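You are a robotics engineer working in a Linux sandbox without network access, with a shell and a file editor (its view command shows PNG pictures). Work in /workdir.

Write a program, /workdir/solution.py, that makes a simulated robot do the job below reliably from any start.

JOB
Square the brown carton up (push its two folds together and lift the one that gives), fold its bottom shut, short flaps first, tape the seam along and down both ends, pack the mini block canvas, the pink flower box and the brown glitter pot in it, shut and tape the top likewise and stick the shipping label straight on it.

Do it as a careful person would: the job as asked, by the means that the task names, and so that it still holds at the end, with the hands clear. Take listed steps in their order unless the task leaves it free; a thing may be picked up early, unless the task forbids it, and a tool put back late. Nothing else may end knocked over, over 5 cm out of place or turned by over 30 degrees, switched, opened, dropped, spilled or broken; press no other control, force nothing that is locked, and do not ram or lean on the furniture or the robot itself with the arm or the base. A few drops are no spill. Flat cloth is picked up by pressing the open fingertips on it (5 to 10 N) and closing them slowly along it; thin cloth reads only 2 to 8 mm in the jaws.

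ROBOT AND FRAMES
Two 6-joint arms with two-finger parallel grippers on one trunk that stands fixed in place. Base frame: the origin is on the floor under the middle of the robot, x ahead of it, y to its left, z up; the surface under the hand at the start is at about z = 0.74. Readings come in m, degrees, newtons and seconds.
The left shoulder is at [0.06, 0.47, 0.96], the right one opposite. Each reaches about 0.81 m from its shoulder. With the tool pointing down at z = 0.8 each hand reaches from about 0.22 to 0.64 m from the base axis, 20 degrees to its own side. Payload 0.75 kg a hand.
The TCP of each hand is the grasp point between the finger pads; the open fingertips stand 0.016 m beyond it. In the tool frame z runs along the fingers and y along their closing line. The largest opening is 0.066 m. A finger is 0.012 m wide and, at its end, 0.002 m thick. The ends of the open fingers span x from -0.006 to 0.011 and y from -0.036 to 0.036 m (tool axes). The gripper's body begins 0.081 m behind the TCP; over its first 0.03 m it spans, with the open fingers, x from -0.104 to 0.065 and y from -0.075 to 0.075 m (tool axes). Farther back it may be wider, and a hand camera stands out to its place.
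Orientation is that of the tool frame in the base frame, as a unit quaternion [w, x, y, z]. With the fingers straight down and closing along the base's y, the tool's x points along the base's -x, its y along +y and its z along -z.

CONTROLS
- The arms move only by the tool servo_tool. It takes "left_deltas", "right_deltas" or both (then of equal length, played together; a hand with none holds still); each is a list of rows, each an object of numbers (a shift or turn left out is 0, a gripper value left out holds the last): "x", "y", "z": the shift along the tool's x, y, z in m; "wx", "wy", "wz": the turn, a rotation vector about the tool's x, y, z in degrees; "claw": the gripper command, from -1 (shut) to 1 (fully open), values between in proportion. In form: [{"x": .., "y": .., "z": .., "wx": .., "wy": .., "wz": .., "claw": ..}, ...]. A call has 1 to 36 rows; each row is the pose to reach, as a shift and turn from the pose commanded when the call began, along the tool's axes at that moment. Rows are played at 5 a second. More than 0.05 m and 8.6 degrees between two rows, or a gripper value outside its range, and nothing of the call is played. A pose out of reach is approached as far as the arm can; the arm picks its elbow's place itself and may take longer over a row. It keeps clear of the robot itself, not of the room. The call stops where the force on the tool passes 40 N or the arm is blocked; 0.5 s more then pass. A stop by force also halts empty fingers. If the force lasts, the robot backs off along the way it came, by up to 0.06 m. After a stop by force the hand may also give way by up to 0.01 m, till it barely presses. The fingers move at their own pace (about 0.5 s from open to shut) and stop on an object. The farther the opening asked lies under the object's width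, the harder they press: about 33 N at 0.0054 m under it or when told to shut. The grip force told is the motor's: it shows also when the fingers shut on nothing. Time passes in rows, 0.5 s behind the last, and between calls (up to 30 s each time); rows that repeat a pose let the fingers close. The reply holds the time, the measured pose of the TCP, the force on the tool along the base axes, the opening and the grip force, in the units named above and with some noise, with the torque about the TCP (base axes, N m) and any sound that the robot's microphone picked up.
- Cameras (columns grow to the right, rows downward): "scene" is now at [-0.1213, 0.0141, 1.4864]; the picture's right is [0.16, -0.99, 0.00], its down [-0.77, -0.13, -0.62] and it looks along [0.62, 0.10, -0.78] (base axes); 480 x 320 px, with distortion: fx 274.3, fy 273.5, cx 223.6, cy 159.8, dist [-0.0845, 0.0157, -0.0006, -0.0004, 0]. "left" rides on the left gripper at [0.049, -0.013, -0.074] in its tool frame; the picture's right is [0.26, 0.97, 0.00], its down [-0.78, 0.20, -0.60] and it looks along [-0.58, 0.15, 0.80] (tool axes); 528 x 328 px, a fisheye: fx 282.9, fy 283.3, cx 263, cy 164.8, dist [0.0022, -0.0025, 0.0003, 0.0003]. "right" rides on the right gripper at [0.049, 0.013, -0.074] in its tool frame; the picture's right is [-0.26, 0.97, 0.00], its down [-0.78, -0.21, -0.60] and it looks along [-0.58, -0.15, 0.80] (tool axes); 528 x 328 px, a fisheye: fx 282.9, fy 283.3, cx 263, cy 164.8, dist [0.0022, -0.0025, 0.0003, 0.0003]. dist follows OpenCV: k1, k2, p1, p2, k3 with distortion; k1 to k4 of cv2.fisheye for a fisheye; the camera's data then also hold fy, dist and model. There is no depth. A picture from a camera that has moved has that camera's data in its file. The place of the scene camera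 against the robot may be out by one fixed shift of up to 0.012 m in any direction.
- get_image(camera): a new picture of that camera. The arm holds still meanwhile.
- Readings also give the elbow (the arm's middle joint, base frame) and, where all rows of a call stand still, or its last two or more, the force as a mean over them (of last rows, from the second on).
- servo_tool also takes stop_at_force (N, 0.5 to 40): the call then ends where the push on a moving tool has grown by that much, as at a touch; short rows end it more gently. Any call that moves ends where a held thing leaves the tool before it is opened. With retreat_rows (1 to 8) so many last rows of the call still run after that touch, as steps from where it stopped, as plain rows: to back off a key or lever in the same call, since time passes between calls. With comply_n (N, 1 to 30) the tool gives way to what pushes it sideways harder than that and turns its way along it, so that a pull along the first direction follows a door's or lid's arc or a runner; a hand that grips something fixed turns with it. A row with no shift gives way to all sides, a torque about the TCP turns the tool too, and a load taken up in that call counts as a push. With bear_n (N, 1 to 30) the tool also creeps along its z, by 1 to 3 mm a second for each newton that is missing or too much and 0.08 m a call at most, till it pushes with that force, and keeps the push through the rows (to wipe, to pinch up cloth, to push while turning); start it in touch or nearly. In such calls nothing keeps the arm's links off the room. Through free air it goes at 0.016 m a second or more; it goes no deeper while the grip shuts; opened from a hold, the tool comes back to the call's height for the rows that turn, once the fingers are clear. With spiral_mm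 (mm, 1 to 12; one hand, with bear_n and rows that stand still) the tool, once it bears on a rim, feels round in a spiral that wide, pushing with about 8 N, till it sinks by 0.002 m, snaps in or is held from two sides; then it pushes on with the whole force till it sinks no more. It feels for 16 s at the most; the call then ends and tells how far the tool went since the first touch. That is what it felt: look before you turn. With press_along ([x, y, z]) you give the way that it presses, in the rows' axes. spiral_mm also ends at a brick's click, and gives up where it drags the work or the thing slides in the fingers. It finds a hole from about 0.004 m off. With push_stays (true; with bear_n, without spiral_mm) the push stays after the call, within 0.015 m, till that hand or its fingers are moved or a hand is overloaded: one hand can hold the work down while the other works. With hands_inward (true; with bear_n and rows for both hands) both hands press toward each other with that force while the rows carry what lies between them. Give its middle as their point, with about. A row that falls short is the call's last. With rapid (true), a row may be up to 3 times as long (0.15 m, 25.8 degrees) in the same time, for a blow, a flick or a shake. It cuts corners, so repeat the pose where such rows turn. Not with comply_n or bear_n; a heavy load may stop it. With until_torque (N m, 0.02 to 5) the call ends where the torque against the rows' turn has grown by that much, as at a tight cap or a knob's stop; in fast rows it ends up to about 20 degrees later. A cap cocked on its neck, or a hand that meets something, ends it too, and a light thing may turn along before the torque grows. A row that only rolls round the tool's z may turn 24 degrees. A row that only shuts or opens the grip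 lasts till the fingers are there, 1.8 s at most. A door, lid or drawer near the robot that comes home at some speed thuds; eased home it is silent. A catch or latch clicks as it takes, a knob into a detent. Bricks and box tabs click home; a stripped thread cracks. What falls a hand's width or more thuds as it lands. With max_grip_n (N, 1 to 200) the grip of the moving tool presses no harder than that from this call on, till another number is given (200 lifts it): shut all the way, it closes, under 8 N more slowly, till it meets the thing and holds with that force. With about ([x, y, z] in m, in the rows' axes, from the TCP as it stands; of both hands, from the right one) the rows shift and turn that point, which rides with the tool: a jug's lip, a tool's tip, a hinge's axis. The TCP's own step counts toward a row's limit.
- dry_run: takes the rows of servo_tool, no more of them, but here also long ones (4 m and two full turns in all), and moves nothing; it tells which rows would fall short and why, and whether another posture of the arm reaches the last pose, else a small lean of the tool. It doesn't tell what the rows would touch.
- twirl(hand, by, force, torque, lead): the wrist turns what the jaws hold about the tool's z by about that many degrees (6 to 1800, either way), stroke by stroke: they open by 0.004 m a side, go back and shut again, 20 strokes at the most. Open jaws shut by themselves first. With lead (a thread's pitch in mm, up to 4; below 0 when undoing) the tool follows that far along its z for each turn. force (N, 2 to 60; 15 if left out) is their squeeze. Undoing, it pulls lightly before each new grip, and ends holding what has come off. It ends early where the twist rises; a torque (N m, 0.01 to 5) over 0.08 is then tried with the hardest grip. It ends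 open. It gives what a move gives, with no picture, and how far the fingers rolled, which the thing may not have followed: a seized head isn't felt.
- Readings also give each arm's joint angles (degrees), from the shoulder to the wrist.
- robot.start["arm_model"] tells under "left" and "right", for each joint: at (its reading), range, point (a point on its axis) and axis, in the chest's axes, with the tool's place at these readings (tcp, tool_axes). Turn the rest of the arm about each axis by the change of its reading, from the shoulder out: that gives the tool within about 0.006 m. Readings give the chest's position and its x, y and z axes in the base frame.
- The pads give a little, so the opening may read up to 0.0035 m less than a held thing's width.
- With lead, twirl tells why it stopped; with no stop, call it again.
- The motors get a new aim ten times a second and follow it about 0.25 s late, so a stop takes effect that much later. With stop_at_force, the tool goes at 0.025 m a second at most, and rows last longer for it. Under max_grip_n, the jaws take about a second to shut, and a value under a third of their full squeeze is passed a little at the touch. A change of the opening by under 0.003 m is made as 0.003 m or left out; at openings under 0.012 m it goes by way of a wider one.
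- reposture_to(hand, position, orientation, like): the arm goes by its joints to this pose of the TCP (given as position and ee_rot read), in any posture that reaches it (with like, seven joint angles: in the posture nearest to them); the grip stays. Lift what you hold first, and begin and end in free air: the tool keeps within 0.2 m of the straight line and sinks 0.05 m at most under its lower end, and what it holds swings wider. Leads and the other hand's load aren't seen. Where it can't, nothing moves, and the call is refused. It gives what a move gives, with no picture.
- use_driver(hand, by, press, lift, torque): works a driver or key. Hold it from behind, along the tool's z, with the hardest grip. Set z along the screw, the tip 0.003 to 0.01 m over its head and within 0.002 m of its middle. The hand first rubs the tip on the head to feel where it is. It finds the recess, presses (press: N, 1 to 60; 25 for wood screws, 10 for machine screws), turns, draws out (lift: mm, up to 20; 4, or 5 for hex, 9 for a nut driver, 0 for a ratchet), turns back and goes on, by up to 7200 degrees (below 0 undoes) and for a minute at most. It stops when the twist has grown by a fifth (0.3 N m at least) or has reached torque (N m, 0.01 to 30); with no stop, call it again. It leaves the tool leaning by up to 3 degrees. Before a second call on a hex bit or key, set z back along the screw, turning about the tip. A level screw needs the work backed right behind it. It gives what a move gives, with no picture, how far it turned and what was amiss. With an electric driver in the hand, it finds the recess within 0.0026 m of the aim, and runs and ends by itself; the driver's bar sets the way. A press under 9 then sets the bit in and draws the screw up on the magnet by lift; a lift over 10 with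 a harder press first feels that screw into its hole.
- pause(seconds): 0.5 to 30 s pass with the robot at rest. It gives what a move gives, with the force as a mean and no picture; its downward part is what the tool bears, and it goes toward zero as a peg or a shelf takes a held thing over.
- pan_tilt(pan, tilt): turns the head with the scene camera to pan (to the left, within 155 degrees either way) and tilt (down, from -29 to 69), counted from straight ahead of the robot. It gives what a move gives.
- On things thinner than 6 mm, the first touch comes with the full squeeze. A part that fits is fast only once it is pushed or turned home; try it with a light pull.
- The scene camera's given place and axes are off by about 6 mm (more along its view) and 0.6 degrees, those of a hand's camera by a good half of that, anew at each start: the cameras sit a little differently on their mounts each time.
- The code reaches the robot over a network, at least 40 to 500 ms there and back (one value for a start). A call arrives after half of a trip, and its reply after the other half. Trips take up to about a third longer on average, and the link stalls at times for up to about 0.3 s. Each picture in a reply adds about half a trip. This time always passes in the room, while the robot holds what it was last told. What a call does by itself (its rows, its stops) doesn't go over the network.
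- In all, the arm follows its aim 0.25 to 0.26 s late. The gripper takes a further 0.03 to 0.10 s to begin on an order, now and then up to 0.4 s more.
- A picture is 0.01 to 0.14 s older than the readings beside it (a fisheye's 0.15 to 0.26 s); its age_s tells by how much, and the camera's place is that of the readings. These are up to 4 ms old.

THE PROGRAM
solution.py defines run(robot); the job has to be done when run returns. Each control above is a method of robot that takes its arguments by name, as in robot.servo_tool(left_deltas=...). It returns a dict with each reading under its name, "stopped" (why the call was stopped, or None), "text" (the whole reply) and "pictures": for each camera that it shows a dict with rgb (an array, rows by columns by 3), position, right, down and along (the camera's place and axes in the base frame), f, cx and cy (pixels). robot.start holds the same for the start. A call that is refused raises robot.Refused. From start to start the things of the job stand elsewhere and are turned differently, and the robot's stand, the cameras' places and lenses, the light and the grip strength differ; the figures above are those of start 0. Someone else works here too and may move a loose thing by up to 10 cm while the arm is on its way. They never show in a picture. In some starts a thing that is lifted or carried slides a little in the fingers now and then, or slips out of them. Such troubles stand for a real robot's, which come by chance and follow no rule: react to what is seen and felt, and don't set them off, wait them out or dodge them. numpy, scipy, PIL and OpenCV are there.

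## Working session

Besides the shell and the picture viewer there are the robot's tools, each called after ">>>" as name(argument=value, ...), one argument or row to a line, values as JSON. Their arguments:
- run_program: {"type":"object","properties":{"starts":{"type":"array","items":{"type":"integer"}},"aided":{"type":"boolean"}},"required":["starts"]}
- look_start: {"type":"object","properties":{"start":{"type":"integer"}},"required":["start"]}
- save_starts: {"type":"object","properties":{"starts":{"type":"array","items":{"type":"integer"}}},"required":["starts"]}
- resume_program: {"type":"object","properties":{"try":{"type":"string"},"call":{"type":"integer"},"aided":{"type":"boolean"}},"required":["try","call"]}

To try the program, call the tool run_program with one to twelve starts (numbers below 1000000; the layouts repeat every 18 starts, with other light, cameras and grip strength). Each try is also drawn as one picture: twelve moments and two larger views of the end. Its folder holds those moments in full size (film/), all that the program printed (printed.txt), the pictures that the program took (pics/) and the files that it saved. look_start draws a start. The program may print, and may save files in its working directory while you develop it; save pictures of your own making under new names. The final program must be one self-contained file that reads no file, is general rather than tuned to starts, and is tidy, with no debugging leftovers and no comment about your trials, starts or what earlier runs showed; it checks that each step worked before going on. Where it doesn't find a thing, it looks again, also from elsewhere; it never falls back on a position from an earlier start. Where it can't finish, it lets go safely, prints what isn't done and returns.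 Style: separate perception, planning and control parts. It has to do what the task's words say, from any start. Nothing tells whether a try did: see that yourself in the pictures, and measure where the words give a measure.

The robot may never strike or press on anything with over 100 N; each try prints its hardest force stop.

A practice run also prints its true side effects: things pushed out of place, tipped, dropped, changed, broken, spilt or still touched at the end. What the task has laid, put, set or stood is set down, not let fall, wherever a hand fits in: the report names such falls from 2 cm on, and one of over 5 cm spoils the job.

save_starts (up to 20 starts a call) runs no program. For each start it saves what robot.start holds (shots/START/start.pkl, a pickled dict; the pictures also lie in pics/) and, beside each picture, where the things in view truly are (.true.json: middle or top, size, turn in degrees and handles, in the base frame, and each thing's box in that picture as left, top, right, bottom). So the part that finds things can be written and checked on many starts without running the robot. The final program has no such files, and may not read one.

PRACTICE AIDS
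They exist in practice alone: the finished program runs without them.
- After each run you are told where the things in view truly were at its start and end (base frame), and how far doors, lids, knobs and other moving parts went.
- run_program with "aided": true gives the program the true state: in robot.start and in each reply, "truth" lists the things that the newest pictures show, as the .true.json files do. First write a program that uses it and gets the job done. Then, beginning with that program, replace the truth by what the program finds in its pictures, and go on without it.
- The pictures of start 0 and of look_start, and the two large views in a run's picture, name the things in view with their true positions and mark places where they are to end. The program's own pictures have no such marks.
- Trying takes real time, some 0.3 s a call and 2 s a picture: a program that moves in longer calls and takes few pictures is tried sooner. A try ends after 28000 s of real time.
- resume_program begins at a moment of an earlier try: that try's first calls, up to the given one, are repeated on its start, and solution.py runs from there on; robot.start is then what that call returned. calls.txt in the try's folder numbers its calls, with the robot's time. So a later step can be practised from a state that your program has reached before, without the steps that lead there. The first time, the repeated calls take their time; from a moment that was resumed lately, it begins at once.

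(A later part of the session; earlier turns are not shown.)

>>> run_program(
  starts=[24,25,28,31,32,33,34,44,45],
  aided=true,
)

```text
start 24: the program ran to its end; ended at 284 s after 164 calls; force stops 0; side effects: none; picture: runs/115_start24/film.png
truly, at the start (base frame, m): brown carton middle [0.375, -0.003, 0.742], turned -90.0 degrees; mini block canvas middle [0.35, 0.185, 0.757], turned 127.0 degrees; brown carton inside top [0.326, -0.004, 0.823], turned -90.0 degrees; pink flower box middle [0.322, 0.303, 0.757], turned -160.0 degrees; brown glitter pot middle [0.572, 0.075, 0.76], turned 75.0 degrees; shipping label middle [0.581, 0.219, 0.815], turned -87.0 degrees; brown carton left bottom flap middle [0.283, 0.026, 0.748], turned to 0.0 degrees (shut 90.0, open 0.0); brown carton front bottom flap middle [0.279, -0.004, 0.742], turned to 0.0 degrees (shut 90.0, open 0.0); brown carton left wall middle [0.375, 0.027, 0.748], turned to 2.0 degrees (shut 90.0, open 0.0); brown carton back bottom flap middle [0.28, -0.164, 0.751], turned to 0.0 degrees (shut 90.0, open 0.0); brown carton back wall middle [0.377, -0.163, 0.751], turned to 178.0 degrees (shut 90.0, open 0.0); brown carton left top flap middle [0.467, 0.027, 0.748], turned to 0.0 degrees (shut 90.0, open 0.0); brown carton front top flap middle [0.472, -0.003, 0.742], turned to 0.0 degrees (shut 90.0, open 0.0); brown carton back top flap middle [0.473, -0.163, 0.751], turned to 0.0 degrees (shut 90.0, open 0.0); label feeder middle [0.607, 0.221, 0.777], turned -87.0 degrees
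truly, at the end (base frame, m): mini block canvas middle [0.35, 0.199, 0.757], turned 123.0 degrees; brown carton inside top [0.346, 0.045, 0.841], turned -90.0 degrees; pink flower box middle [0.322, 0.303, 0.757], turned -160.0 degrees; brown glitter pot middle [0.572, 0.075, 0.76], turned 75.0 degrees; shipping label middle [0.581, 0.219, 0.815], turned -87.0 degrees; brown carton left bottom flap middle [0.301, 0.08, 0.769], turned to 0.4 degrees (shut 90.0, open 0.0); red tape gun middle [0.472, -0.401, 0.769], turned 4.0 degrees; brown carton left wall middle [0.394, 0.081, 0.767], turned to 2.0 degrees (shut 90.0, open 0.0); brown carton front bottom flap middle [0.297, 0.051, 0.76], turned to -0.0 degrees (shut 90.0, open 0.0); brown carton left top flap middle [0.486, 0.081, 0.766], turned to -0.5 degrees (shut 90.0, open 0.0); label feeder middle [0.607, 0.221, 0.777], turned -87.0 degrees; brown carton front top flap middle [0.49, 0.051, 0.757], turned to 0.8 degrees (shut 90.0, open 0.0)
truly, parts that move: brown carton left bottom flap turns from 90 (shut) to 0 (open) degrees: 0 at the start, 0 to 0.4 on the way, 0.4 at the end; brown carton front bottom flap turns from 90 (shut) to 0 (open) degrees: 0 at the start, 0 to 0.3 on the way, -0 at the end; brown carton left wall turns from 90 (shut) to 0 (open) degrees: 2 at the start, 2 to 13.2 on the way, 2 at the end; brown carton back bottom flap turns from 90 (shut) to 0 (open) degrees: 0 at the start, -0.5 to 0.2 on the way, -0.5 at the end; brown carton back wall turns from 90 (shut) to 0 (open) degrees: 178 at the start, 166.8 to 178 on the way, 178 at the end; brown carton left top flap turns from 90 (shut) to 0 (open) degrees: 0 at the start, -0.6 to 0 on the way, -0.5 at the end; brown carton front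 top flap turns from 90 (shut) to 0 (open) degrees: 0 at the start, 0 to 0.8 on the way, 0.8 at the end; brown carton back top flap turns from 90 (shut) to 0 (open) degrees: 0 at the start, -2.7 to 0.2 on the way, -0.8 at the end
trouble: the carton does not stay square
trouble: the right fold does not give
trouble: the right fold does not give
GAVE UP square

start 25: the program ran to its end; ended at 1321 s after 683 calls; force stops 0; side effects: none; picture: runs/115_start25/film.png
truly, at the start (base frame, m): brown carton middle [0.435, -0.123, 0.742], turned -97.0 degrees; mini block canvas middle [0.516, 0.05, 0.757], turned -101.0 degrees; brown carton inside top [0.386, -0.116, 0.823], turned -97.0 degrees; pink flower box middle [0.45, 0.194, 0.757], turned 22.0 degrees; brown glitter pot middle [0.358, 0.074, 0.76], turned -139.0 degrees; shipping label middle [0.584, 0.172, 0.815], turned -79.0 degrees; brown carton left bottom flap middle [0.347, -0.081, 0.748], turned to 0.0 degrees (shut 90.0, open 0.0); brown carton front bottom flap middle [0.34, -0.11, 0.742], turned to 0.0 degrees (shut 90.0, open 0.0); brown carton back bottom flap middle [0.319, -0.269, 0.751], turned to 0.0 degrees (shut 90.0, open 0.0); brown carton left wall middle [0.439, -0.093, 0.748], turned to 2.0 degrees (shut 90.0, open 0.0); label feeder middle [0.61, 0.177, 0.777], turned -79.0 degrees; brown carton back wall middle [0.414, -0.281, 0.751], turned to 178.0 degrees (shut 90.0, open 0.0); brown carton left top flap middle [0.531, -0.105, 0.748], turned to 0.0 degrees (shut 90.0, open 0.0); brown carton front top flap middle [0.531, -0.135, 0.742], turned to 0.0 degrees (shut 90.0, open 0.0); brown carton back top flap middle [0.51, -0.294, 0.751], turned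 to 0.0 degrees (shut 90.0, open 0.0); carton leaflet middle [0.723, -0.143, 0.873], turned -82.0 degrees
truly, at the end (base frame, m): brown carton middle [0.462, -0.169, 0.797], turned -68.0 degrees; shipping label middle [0.355, -0.209, 0.855], turned -158.0 degrees; brown carton right top flap middle [0.412, -0.269, 0.844], turned to 97.9 degrees (shut 90.0, open 0.0); red tape gun middle [0.477, -0.478, 0.769], turned 1.0 degrees; brown carton right wall middle [0.429, -0.306, 0.797], turned to 87.6 degrees (shut 90.0, open 0.0); brown carton back top flap middle [0.35, -0.221, 0.853], turned to 90.4 degrees (shut 90.0, open 0.0); brown carton back wall middle [0.312, -0.236, 0.797], turned to 92.4 degrees (shut 90.0, open 0.0); brown carton front top flap middle [0.424, -0.184, 0.853], turned to 90.4 degrees (shut 90.0, open 0.0); brown carton left top flap middle [0.362, -0.136, 0.845], turned to 95.6 degrees (shut 90.0, open 0.0); label feeder middle [0.61, 0.177, 0.777], turned -79.0 degrees
truly, parts that move: brown carton left bottom flap turns from 90 (shut) to 0 (open) degrees: 0 at the start, 0 to 167.2 on the way, 89.8 at the end; brown carton front bottom flap turns from 90 (shut) to 0 (open) degrees: 0 at the start, -0.2 to 90.5 on the way, 90.1 at the end; brown carton back bottom flap turns from 90 (shut) to 0 (open) degrees: 0 at the start, -1.5 to 90.5 on the way, 90.1 at the end; brown carton left wall turns from 90 (shut) to 0 (open) degrees: 2 at the start, 2 to 135 on the way, 87.6 at the end; brown carton back wall turns from 90 (shut) to 0 (open) degrees: 178 at the start, 45 to 178 on the way, 92.4 at the end; brown carton left top flap turns from 90 (shut) to 0 (open) degrees: 0 at the start, 0 to 164.7 on the way, 95.6 at the end; brown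 carton front top flap turns from 90 (shut) to 0 (open) degrees: 0 at the start, 0 to 90.4 on the way, 90.4 at the end; brown carton back top flap turns from 90 (shut) to 0 (open) degrees: 0 at the start, -1.9 to 90.5 on the way, 90.4 at the end

start 28: the program ran to its end; ended at 1332 s after 655 calls; force stops 0; side effects: none; picture: runs/115_start28/film.png
truly, at the start (base frame, m): brown carton middle [0.435, -0.09, 0.742], turned -90.0 degrees; mini block canvas middle [0.344, 0.134, 0.757], turned -97.0 degrees; brown carton inside top [0.385, -0.09, 0.823], turned -90.0 degrees; pink flower box middle [0.387, 0.254, 0.757], turned 86.0 degrees; brown glitter pot middle [0.45, 0.155, 0.76], turned 126.0 degrees; shipping label middle [0.545, 0.175, 0.815], turned -90.0 degrees; brown carton front bottom flap middle [0.339, -0.09, 0.742], turned to 0.0 degrees (shut 90.0, open 0.0); brown carton left wall middle [0.435, -0.06, 0.748], turned to 2.0 degrees (shut 90.0, open 0.0); brown carton left bottom flap middle [0.343, -0.06, 0.748], turned to 0.0 degrees (shut 90.0, open 0.0); brown carton back wall middle [0.435, -0.25, 0.751], turned to 178.0 degrees (shut 90.0, open 0.0); brown carton back bottom flap middle [0.339, -0.25, 0.751], turned to 0.0 degrees (shut 90.0, open 0.0); brown carton front top flap middle [0.531, -0.09, 0.742], turned to 0.0 degrees (shut 90.0, open 0.0); brown carton left top flap middle [0.527, -0.06, 0.748], turned to 0.0 degrees (shut 90.0, open 0.0); brown carton back top flap middle [0.531, -0.25, 0.751], turned to 0.0 degrees (shut 90.0, open 0.0); label feeder middle [0.571, 0.175, 0.777], turned -90.0 degrees; carton leaflet middle [0.759, -0.17, 0.873], turned -90.0 degrees
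truly, at the end (base frame, m): brown carton middle [0.465, -0.154, 0.797], turned -67.0 degrees; shipping label middle [0.357, -0.196, 0.855], turned -157.0 degrees; red tape gun middle [0.465, -0.513, 0.769], turned 9.0 degrees; brown carton right top flap middle [0.418, -0.256, 0.844], turned to 97.4 degrees (shut 90.0, open 0.0); brown carton right wall middle [0.435, -0.292, 0.797], turned to 87.6 degrees (shut 90.0, open 0.0); brown carton back top flap middle [0.355, -0.209, 0.853], turned to 90.4 degrees (shut 90.0, open 0.0); brown carton back wall middle [0.317, -0.225, 0.797], turned to 92.4 degrees (shut 90.0, open 0.0); label feeder middle [0.571, 0.175, 0.777], turned -90.0 degrees; brown carton front top flap middle [0.428, -0.17, 0.853], turned to 90.4 degrees (shut 90.0, open 0.0); brown carton left top flap middle [0.364, -0.123, 0.845], turned to 95.4 degrees (shut 90.0, open 0.0); brown carton left wall middle [0.347, -0.087, 0.797], turned to 87.6 degrees (shut 90.0, open 0.0)
truly, parts that move: brown carton front bottom flap turns from 90 (shut) to 0 (open) degrees: 0 at the start, -0.4 to 90.6 on the way, 90 at the end; brown carton left wall turns from 90 (shut) to 0 (open) degrees: 2 at the start, 2 to 135 on the way, 87.6 at the end; brown carton left bottom flap turns from 90 (shut) to 0 (open) degrees: 0 at the start, 0 to 170.2 on the way, 89.7 at the end; brown carton back wall turns from 90 (shut) to 0 (open) degrees: 178 at the start, 45 to 178 on the way, 92.4 at the end; brown carton back bottom flap turns from 90 (shut) to 0 (open) degrees: 0 at the start, -0.6 to 90.5 on the way, 90.1 at the end; brown carton front top flap turns from 90 (shut) to 0 (open) degrees: 0 at the start, -1.6 to 90.4 on the way, 90.4 at the end; brown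 carton left top flap turns from 90 (shut) to 0 (open) degrees: 0 at the start, 0 to 163.9 on the way, 95.4 at the end; brown carton back top flap turns from 90 (shut) to 0 (open) degrees: 0 at the start, -1.8 to 90.5 on the way, 90.4 at the end

start 31: the program ran to its end; ended at 1293 s after 680 calls; force stops 0; side effects: none; picture: runs/115_start31/film.png
truly, at the start (base frame, m): brown carton middle [0.385, -0.14, 0.742], turned -90.0 degrees; mini block canvas middle [0.3, 0.05, 0.757], turned -87.0 degrees; brown carton inside top [0.335, -0.14, 0.823], turned -90.0 degrees; pink flower box middle [0.394, 0.137, 0.757], turned 79.0 degrees; brown glitter pot middle [0.405, 0.025, 0.76], turned -90.0 degrees; shipping label middle [0.495, 0.125, 0.815], turned -90.0 degrees; brown carton left wall middle [0.385, -0.11, 0.748], turned to 2.0 degrees (shut 90.0, open 0.0); brown carton left bottom flap middle [0.293, -0.11, 0.748], turned to 0.0 degrees (shut 90.0, open 0.0); brown carton front bottom flap middle [0.289, -0.14, 0.742], turned to 0.0 degrees (shut 90.0, open 0.0); brown carton back wall middle [0.385, -0.3, 0.751], turned to 178.0 degrees (shut 90.0, open 0.0); brown carton left top flap middle [0.477, -0.11, 0.748], turned to 0.0 degrees (shut 90.0, open 0.0); brown carton front top flap middle [0.481, -0.14, 0.742], turned to 0.0 degrees (shut 90.0, open 0.0); brown carton back bottom flap middle [0.289, -0.3, 0.751], turned to 0.0 degrees (shut 90.0, open 0.0); brown carton back top flap middle [0.481, -0.3, 0.751], turned to 0.0 degrees (shut 90.0, open 0.0); label feeder middle [0.521, 0.125, 0.777], turned -90.0 degrees; carton leaflet middle [0.709, -0.22, 0.873], turned -90.0 degrees
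truly, at the end (base frame, m): brown carton middle [0.464, -0.174, 0.797], turned -68.0 degrees; shipping label middle [0.356, -0.215, 0.855], turned -157.0 degrees; red tape gun middle [0.418, -0.563, 0.769], turned 8.0 degrees; brown carton right top flap middle [0.414, -0.274, 0.846], turned to 93.8 degrees (shut 90.0, open 0.0); brown carton right wall middle [0.43, -0.311, 0.797], turned to 87.6 degrees (shut 90.0, open 0.0); brown carton back top flap middle [0.352, -0.225, 0.853], turned to 90.3 degrees (shut 90.0, open 0.0); brown carton back wall middle [0.314, -0.24, 0.797], turned to 92.4 degrees (shut 90.0, open 0.0); label feeder middle [0.521, 0.125, 0.777], turned -90.0 degrees; brown carton front top flap middle [0.426, -0.189, 0.853], turned to 90.4 degrees (shut 90.0, open 0.0); brown carton left top flap middle [0.364, -0.14, 0.845], turned to 95.6 degrees (shut 90.0, open 0.0); brown carton left wall middle [0.347, -0.103, 0.797], turned to 87.6 degrees (shut 90.0, open 0.0)
truly, parts that move: brown carton left wall turns from 90 (shut) to 0 (open) degrees: 2 at the start, 2 to 135 on the way, 87.6 at the end; brown carton left bottom flap turns from 90 (shut) to 0 (open) degrees: 0 at the start, 0 to 166.9 on the way, 89.7 at the end; brown carton front bottom flap turns from 90 (shut) to 0 (open) degrees: 0 at the start, 0 to 90.5 on the way, 90.1 at the end; brown carton back wall turns from 90 (shut) to 0 (open) degrees: 178 at the start, 45 to 178 on the way, 92.4 at the end; brown carton left top flap turns from 90 (shut) to 0 (open) degrees: 0 at the start, 0 to 164.5 on the way, 95.6 at the end; brown carton front top flap turns from 90 (shut) to 0 (open) degrees: 0 at the start, -1.1 to 90.4 on the way, 90.4 at the end; brown carton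 back bottom flap turns from 90 (shut) to 0 (open) degrees: 0 at the start, -1.2 to 90.4 on the way, 90.1 at the end; brown carton back top flap turns from 90 (shut) to 0 (open) degrees: 0 at the start, -1.8 to 90.4 on the way, 90.3 at the end
trouble: a hand was stopped (stopped in row 5 (right hand): the held

start 32: the program ran to its end; ended at 1276 s after 706 calls; force stops 0; side effects: none; picture: runs/115_start32/film.png
truly, at the start (base frame, m): brown carton middle [0.441, -0.103, 0.742], turned -109.0 degrees; mini block canvas middle [0.342, 0.115, 0.757], turned -80.0 degrees; brown carton inside top [0.395, -0.087, 0.823], turned -109.0 degrees; pink flower box middle [0.476, 0.23, 0.757], turned 53.0 degrees; brown glitter pot middle [0.447, 0.129, 0.76], turned 141.0 degrees; shipping label middle [0.599, 0.182, 0.815], turned -107.0 degrees; brown carton back bottom flap middle [0.298, -0.223, 0.751], turned to 0.0 degrees (shut 90.0, open 0.0); brown carton front bottom flap middle [0.35, -0.072, 0.742], turned to 0.0 degrees (shut 90.0, open 0.0); brown carton left bottom flap middle [0.364, -0.045, 0.748], turned to 0.0 degrees (shut 90.0, open 0.0); label feeder middle [0.623, 0.175, 0.777], turned -107.0 degrees; brown carton back wall middle [0.389, -0.254, 0.751], turned to 178.0 degrees (shut 90.0, open 0.0); brown carton left wall middle [0.451, -0.075, 0.748], turned to 2.0 degrees (shut 90.0, open 0.0); brown carton back top flap middle [0.481, -0.286, 0.751], turned to 0.0 degrees (shut 90.0, open 0.0); brown carton left top flap middle [0.539, -0.105, 0.748], turned to 0.0 degrees (shut 90.0, open 0.0); brown carton front top flap middle [0.533, -0.134, 0.742], turned to 0.0 degrees (shut 90.0, open 0.0)
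truly, at the end (base frame, m): brown carton middle [0.46, -0.171, 0.797], turned -68.0 degrees; shipping label middle [0.355, -0.212, 0.855], turned -157.0 degrees; brown carton right top flap middle [0.41, -0.272, 0.846], turned to 93.9 degrees (shut 90.0, open 0.0); red tape gun middle [0.464, -0.486, 0.769], turned 12.0 degrees; brown carton right wall middle [0.427, -0.309, 0.797], turned to 87.6 degrees (shut 90.0, open 0.0); brown carton back top flap middle [0.348, -0.224, 0.853], turned to 90.3 degrees (shut 90.0, open 0.0); brown carton back wall middle [0.311, -0.239, 0.797], turned to 92.4 degrees (shut 90.0, open 0.0); brown carton front top flap middle [0.422, -0.187, 0.853], turned to 90.4 degrees (shut 90.0, open 0.0); brown carton left top flap middle [0.36, -0.138, 0.844], turned to 96.6 degrees (shut 90.0, open 0.0); label feeder middle [0.623, 0.175, 0.777], turned -107.0 degrees
truly, parts that move: brown carton back bottom flap turns from 90 (shut) to 0 (open) degrees: 0 at the start, -1.3 to 90.5 on the way, 90 at the end; brown carton front bottom flap turns from 90 (shut) to 0 (open) degrees: 0 at the start, -0.7 to 90.6 on the way, 90 at the end; brown carton left bottom flap turns from 90 (shut) to 0 (open) degrees: 0 at the start, 0 to 170 on the way, 89.7 at the end; brown carton back wall turns from 90 (shut) to 0 (open) degrees: 178 at the start, 45 to 178 on the way, 92.4 at the end; brown carton left wall turns from 90 (shut) to 0 (open) degrees: 2 at the start, 2 to 135 on the way, 87.6 at the end; brown carton back top flap turns from 90 (shut) to 0 (open) degrees: 0 at the start, -1.8 to 90.4 on the way, 90.3 at the end; brown carton left top flap turns from 90 (shut) to 0 (open) degrees: 0 at the start, 0 to 165.7 on the way, 96.6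 at the end; brown carton front top flap turns from 90 (shut) to 0 (open) degrees: 0 at the start, -0.5 to 90.5 on the way, 90.4 at the end

start 33: the program ran to its end; ended at 372 s after 211 calls; force stops 0; side effects: none; picture: runs/115_start33/film.png
truly, at the start (base frame, m): brown carton middle [0.425, -0.116, 0.742], turned -74.0 degrees; mini block canvas middle [0.351, 0.064, 0.757], turned -97.0 degrees; brown carton inside top [0.377, -0.129, 0.823], turned -74.0 degrees; pink flower box middle [0.327, 0.185, 0.757], turned -151.0 degrees; brown glitter pot middle [0.449, 0.071, 0.76], turned 72.0 degrees; shipping label middle [0.533, 0.184, 0.815], turned -79.0 degrees; brown carton left bottom flap middle [0.328, -0.112, 0.748], turned to 0.0 degrees (shut 90.0, open 0.0); brown carton front bottom flap middle [0.332, -0.142, 0.742], turned to 0.0 degrees (shut 90.0, open 0.0); brown carton left wall middle [0.417, -0.087, 0.748], turned to 2.0 degrees (shut 90.0, open 0.0); brown carton back bottom flap middle [0.375, -0.296, 0.751], turned to 0.0 degrees (shut 90.0, open 0.0); label feeder middle [0.558, 0.189, 0.777], turned -79.0 degrees; brown carton back wall middle [0.468, -0.27, 0.751], turned to 178.0 degrees (shut 90.0, open 0.0); brown carton left top flap middle [0.506, -0.062, 0.748], turned to 0.0 degrees (shut 90.0, open 0.0); brown carton front top flap middle [0.518, -0.09, 0.742], turned to 0.0 degrees (shut 90.0, open 0.0); brown carton back top flap middle [0.561, -0.243, 0.751], turned to 0.0 degrees (shut 90.0, open 0.0)
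truly, at the end (base frame, m): brown carton middle [0.401, -0.061, 0.742], turned -94.0 degrees; mini block canvas middle [0.418, 0.194, 0.757], turned 31.0 degrees; brown carton inside top [0.352, -0.058, 0.823], turned -94.0 degrees; pink flower box middle [0.327, 0.185, 0.757], turned -151.0 degrees; brown glitter pot middle [0.449, 0.072, 0.76], turned 72.0 degrees; shipping label middle [0.533, 0.184, 0.815], turned -79.0 degrees; red tape gun middle [0.455, -0.516, 0.769], turned 10.0 degrees; label feeder middle [0.558, 0.189, 0.777], turned -79.0 degrees; brown carton right bottom flap middle [0.297, -0.245, 0.745], turned to 0.4 degrees (shut 90.0, open 0.0); brown carton right wall middle [0.389, -0.251, 0.745], turned to 2.0 degrees (shut 90.0, open 0.0); brown carton back bottom flap middle [0.295, -0.214, 0.752], turned to -1.2 degrees (shut 90.0, open 0.0); brown carton back wall middle [0.391, -0.22, 0.751], turned to 178.0 degrees (shut 90.0, open 0.0); brown carton right top flap middle [0.481, -0.256, 0.745], turned to 0.1 degrees (shut 90.0, open 0.0); brown carton left bottom flap middle [0.311, -0.025, 0.749], turned to -0.5 degrees (shut 90.0, open 0.0); brown carton back top flap middle [0.487, -0.227, 0.751], turned to 0.3 degrees (shut 90.0, open 0.0); brown carton left wall middle [0.403, -0.031, 0.748], turned to 2.0 degrees (shut 90.0, open 0.0)
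truly, parts that move: brown carton left bottom flap turns from 90 (shut) to 0 (open) degrees: 0 at the start, -1.1 to 0 on the way, -0.5 at the end; brown carton front bottom flap turns from 90 (shut) to 0 (open) degrees: 0 at the start, 0 to 1.1 on the way, 0.6 at the end; brown carton left wall turns from 90 (shut) to 0 (open) degrees: 2 at the start, 2 to 2 on the way, 2 at the end; brown carton back bottom flap turns from 90 (shut) to 0 (open) degrees: 0 at the start, -1.2 to 0.1 on the way, -1.2 at the end; brown carton back wall turns from 90 (shut) to 0 (open) degrees: 178 at the start, 178 to 178 on the way, 178 at the end; brown carton left top flap turns from 90 (shut) to 0 (open) degrees: 0 at the start, -0.9 to 0 on the way, -0 at the end; brown carton front top flap turns from 90 (shut) to 0 (open) degrees: 0 at the start, 0 to 0 on the way, 0 at the end; brown carton back top flap turns from 90 (shut) to 0 (open) degrees: 0 at the start, -0.3 to 0.3 on the way, 0.3 at the end
trouble: the right hand does not feel the table
trouble: the right fold does not give
trouble: the right fold does not give
GAVE UP square

start 34: the program ran to its end; ended at 1508 s after 723 calls; force stops 0; side effects: none; picture: runs/115_start34/film.png
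truly, at the start (base frame, m): brown carton middle [0.363, -0.181, 0.742], turned -79.0 degrees; mini block canvas middle [0.36, 0.059, 0.757], turned 124.0 degrees; brown carton inside top [0.315, -0.19, 0.823], turned -79.0 degrees; pink flower box middle [0.332, 0.204, 0.757], turned 126.0 degrees; brown glitter pot middle [0.481, 0.0, 0.76], turned 33.0 degrees; shipping label middle [0.555, 0.128, 0.815], turned -73.0 degrees; brown carton back wall middle [0.394, -0.338, 0.751], turned to 178.0 degrees (shut 90.0, open 0.0); brown carton back top flap middle [0.488, -0.319, 0.751], turned to 0.0 degrees (shut 90.0, open 0.0); brown carton back bottom flap middle [0.299, -0.356, 0.751], turned to 0.0 degrees (shut 90.0, open 0.0); brown carton left wall middle [0.358, -0.151, 0.748], turned to 2.0 degrees (shut 90.0, open 0.0); brown carton front top flap middle [0.458, -0.162, 0.742], turned to 0.0 degrees (shut 90.0, open 0.0); brown carton front bottom flap middle [0.269, -0.199, 0.742], turned to 0.0 degrees (shut 90.0, open 0.0); brown carton left top flap middle [0.448, -0.134, 0.748], turned to 0.0 degrees (shut 90.0, open 0.0); label feeder middle [0.579, 0.136, 0.777], turned -73.0 degrees; brown carton left bottom flap middle [0.267, -0.169, 0.748], turned to 0.0 degrees (shut 90.0, open 0.0); red tape gun middle [0.417, -0.522, 0.769], turned 24.0 degrees
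truly, at the end (base frame, m): brown carton middle [0.467, -0.159, 0.797], turned -71.0 degrees; shipping label middle [0.353, -0.193, 0.855], turned -160.0 degrees; red tape gun middle [0.41, -0.532, 0.769], turned 19.0 degrees; brown carton right top flap middle [0.413, -0.257, 0.847], turned to 93.5 degrees (shut 90.0, open 0.0); brown carton right wall middle [0.427, -0.295, 0.797], turned to 87.7 degrees (shut 90.0, open 0.0); brown carton back top flap middle [0.353, -0.206, 0.853], turned to 90.3 degrees (shut 90.0, open 0.0); brown carton back wall middle [0.314, -0.219, 0.797], turned to 92.3 degrees (shut 90.0, open 0.0); brown carton front top flap middle [0.428, -0.173, 0.853], turned to 90.4 degrees (shut 90.0, open 0.0); label feeder middle [0.58, 0.136, 0.777], turned -73.0 degrees; brown carton left top flap middle [0.368, -0.121, 0.844], turned to 97.7 degrees (shut 90.0, open 0.0); brown carton left wall middle [0.353, -0.084, 0.797], turned to 87.7 degrees (shut 90.0, open 0.0)
truly, parts that move: brown carton back wall turns from 90 (shut) to 0 (open) degrees: 178 at the start, 45 to 178 on the way, 92.3 at the end; brown carton back top flap turns from 90 (shut) to 0 (open) degrees: 0 at the start, -1.8 to 90.4 on the way, 90.3 at the end; brown carton back bottom flap turns from 90 (shut) to 0 (open) degrees: 0 at the start, 0 to 90.4 on the way, 90 at the end; brown carton left wall turns from 90 (shut) to 0 (open) degrees: 2 at the start, 2 to 135 on the way, 87.7 at the end; brown carton front top flap turns from 90 (shut) to 0 (open) degrees: 0 at the start, -0.8 to 90.5 on the way, 90.4 at the end; brown carton front bottom flap turns from 90 (shut) to 0 (open) degrees: 0 at the start, 0 to 90.5 on the way, 90 at the end; brown carton left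 top flap turns from 90 (shut) to 0 (open) degrees: 0 at the start, 0 to 166.3 on the way, 97.7 at the end; brown carton left bottom flap turns from 90 (shut) to 0 (open) degrees: 0 at the start, 0 to 164.5 on the way, 89.8 at the end
trouble: the tape gun has slipped in the hand

start 44: the program ran to its end; ended at 1352 s after 738 calls; force stops 0; side effects: none; picture: runs/115_start44/film.png
truly, at the start (base frame, m): brown carton middle [0.398, -0.131, 0.742], turned -56.0 degrees; mini block canvas middle [0.378, 0.075, 0.757], turned 105.0 degrees; brown carton inside top [0.357, -0.159, 0.823], turned -56.0 degrees; pink flower box middle [0.366, 0.199, 0.757], turned 122.0 degrees; brown glitter pot middle [0.486, 0.058, 0.76], turned -24.0 degrees; shipping label middle [0.595, 0.144, 0.815], turned -64.0 degrees; brown carton left wall middle [0.382, -0.106, 0.748], turned to 2.0 degrees (shut 90.0, open 0.0); brown carton left bottom flap middle [0.305, -0.158, 0.748], turned to 0.0 degrees (shut 90.0, open 0.0); brown carton front bottom flap middle [0.318, -0.185, 0.742], turned to 0.0 degrees (shut 90.0, open 0.0); brown carton back wall middle [0.487, -0.264, 0.751], turned to 178.0 degrees (shut 90.0, open 0.0); brown carton back bottom flap middle [0.407, -0.318, 0.751], turned to 0.0 degrees (shut 90.0, open 0.0); brown carton left top flap middle [0.458, -0.055, 0.748], turned to 0.0 degrees (shut 90.0, open 0.0); brown carton front top flap middle [0.478, -0.078, 0.742], turned to 0.0 degrees (shut 90.0, open 0.0); brown carton back top flap middle [0.567, -0.211, 0.751], turned to 0.0 degrees (shut 90.0, open 0.0); label feeder middle [0.618, 0.155, 0.777], turned -64.0 degrees; red tape gun middle [0.478, -0.475, 0.769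], turned 7.0 degrees
truly, at the end (base frame, m): brown carton middle [0.468, -0.151, 0.797], turned -68.0 degrees; shipping label middle [0.358, -0.192, 0.855], turned -158.0 degrees; red tape gun middle [0.464, -0.477, 0.769], turned 7.0 degrees; brown carton right top flap middle [0.419, -0.253, 0.843], turned to 98.6 degrees (shut 90.0, open 0.0); brown carton right wall middle [0.436, -0.289, 0.797], turned to 87.6 degrees (shut 90.0, open 0.0); brown carton back top flap middle [0.357, -0.205, 0.853], turned to 90.4 degrees (shut 90.0, open 0.0); brown carton back wall middle [0.319, -0.22, 0.797], turned to 92.4 degrees (shut 90.0, open 0.0); brown carton front top flap middle [0.43, -0.167, 0.853], turned to 90.4 degrees (shut 90.0, open 0.0); brown carton left top flap middle [0.368, -0.119, 0.845], turned to 95.9 degrees (shut 90.0, open 0.0); label feeder middle [0.618, 0.155, 0.777], turned -64.0 degrees; brown carton left wall middle [0.35, -0.083, 0.797], turned to 87.6 degrees (shut 90.0, open 0.0)
truly, parts that move: brown carton left wall turns from 90 (shut) to 0 (open) degrees: 2 at the start, 2 to 135 on the way, 87.6 at the end; brown carton left bottom flap turns from 90 (shut) to 0 (open) degrees: 0 at the start, 0 to 166.7 on the way, 89.8 at the end; brown carton front bottom flap turns from 90 (shut) to 0 (open) degrees: 0 at the start, -0.2 to 90.6 on the way, 90 at the end; brown carton back wall turns from 90 (shut) to 0 (open) degrees: 178 at the start, 45 to 178 on the way, 92.4 at the end; brown carton back bottom flap turns from 90 (shut) to 0 (open) degrees: 0 at the start, -1.1 to 90.5 on the way, 90 at the end; brown carton left top flap turns from 90 (shut) to 0 (open) degrees: 0 at the start, 0 to 164.4 on the way, 95.9 at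 the end; brown carton front top flap turns from 90 (shut) to 0 (open) degrees: 0 at the start, -1.6 to 90.5 on the way, 90.4 at the end; brown carton back top flap turns from 90 (shut) to 0 (open) degrees: 0 at the start, -1.8 to 90.5 on the way, 90.4 at the end
trouble: the tape gun has slipped in the hand

start 45: the program ran to its end; ended at 334 s after 217 calls; force stops 0; side effects: none; picture: runs/115_start45/film.png
truly, at the start (base frame, m): brown carton middle [0.435, -0.09, 0.742], turned -90.0 degrees; mini block canvas middle [0.35, 0.1, 0.757], turned -87.0 degrees; brown carton inside top [0.385, -0.09, 0.823], turned -90.0 degrees; pink flower box middle [0.408, 0.21, 0.757], turned -159.0 degrees; brown glitter pot middle [0.517, 0.065, 0.76], turned 143.0 degrees; shipping label middle [0.545, 0.175, 0.815], turned -90.0 degrees; brown carton left bottom flap middle [0.343, -0.06, 0.748], turned to 0.0 degrees (shut 90.0, open 0.0); brown carton front bottom flap middle [0.339, -0.09, 0.742], turned to 0.0 degrees (shut 90.0, open 0.0); brown carton left wall middle [0.435, -0.06, 0.748], turned to 2.0 degrees (shut 90.0, open 0.0); brown carton back bottom flap middle [0.339, -0.25, 0.751], turned to 0.0 degrees (shut 90.0, open 0.0); brown carton back wall middle [0.435, -0.25, 0.751], turned to 178.0 degrees (shut 90.0, open 0.0); brown carton left top flap middle [0.527, -0.06, 0.748], turned to 0.0 degrees (shut 90.0, open 0.0); brown carton front top flap middle [0.531, -0.09, 0.742], turned to 0.0 degrees (shut 90.0, open 0.0); brown carton back top flap middle [0.531, -0.25, 0.751], turned to 0.0 degrees (shut 90.0, open 0.0); label feeder middle [0.571, 0.175, 0.777], turned -90.0 degrees
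truly, at the end (base frame, m): brown carton middle [0.386, -0.092, 0.742], turned -94.0 degrees; mini block canvas middle [0.35, 0.1, 0.757], turned -87.0 degrees; brown carton inside top [0.337, -0.088, 0.824], turned -94.0 degrees; pink flower box middle [0.408, 0.21, 0.757], turned -159.0 degrees; brown glitter pot middle [0.542, 0.087, 0.76], turned 158.0 degrees; shipping label middle [0.545, 0.175, 0.815], turned -90.0 degrees; red tape gun middle [0.464, -0.515, 0.769], turned 7.0 degrees; brown carton right wall middle [0.372, -0.282, 0.745], turned to 2.0 degrees (shut 90.0, open 0.0); brown carton right bottom flap middle [0.28, -0.275, 0.745], turned to 0.1 degrees (shut 90.0, open 0.0); brown carton back wall middle [0.374, -0.252, 0.751], turned to 178.0 degrees (shut 90.0, open 0.0); brown carton back bottom flap middle [0.278, -0.245, 0.751], turned to 0.2 degrees (shut 90.0, open 0.0); label feeder middle [0.571, 0.175, 0.777], turned -90.0 degrees; brown carton right top flap middle [0.464, -0.288, 0.745], turned to -0.0 degrees (shut 90.0, open 0.0); brown carton back top flap middle [0.471, -0.258, 0.751], turned to 0.4 degrees (shut 90.0, open 0.0); brown carton left bottom flap middle [0.296, -0.055, 0.748], turned to -0.0 degrees (shut 90.0, open 0.0); brown carton left wall middle [0.388, -0.062, 0.748], turned to 2.0 degrees (shut 90.0, open 0.0)
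truly, parts that move: brown carton left bottom flap turns from 90 (shut) to 0 (open) degrees: 0 at the start, -5.1 to 0 on the way, -0 at the end; brown carton front bottom flap turns from 90 (shut) to 0 (open) degrees: 0 at the start, 0 to 5.7 on the way, 0.2 at the end; brown carton left wall turns from 90 (shut) to 0 (open) degrees: 2 at the start, 2 to 2.6 on the way, 2 at the end; brown carton back bottom flap turns from 90 (shut) to 0 (open) degrees: 0 at the start, -6.6 to 0.2 on the way, 0.2 at the end; brown carton back wall turns from 90 (shut) to 0 (open) degrees: 178 at the start, 177.4 to 178 on the way, 178 at the end; brown carton left top flap turns from 90 (shut) to 0 (open) degrees: 0 at the start, -10.1 to 0.2 on the way, 0 at the end; brown carton front top flap turns from 90 (shut) to 0 (open) degrees: 0 at the start, -0.1 to 10.9 on the way, -0.1 at the end; brown carton back top flap turns from 90 (shut) to 0 (open) degrees: 0 at the start, -6.7 to 0.4 on the way, 0.4 at the end
trouble: the right fold does not give
trouble: the carton does not stay square
trouble: a hand was stopped (stopped in row 6 (right hand): the held 
GAVE UP square
```

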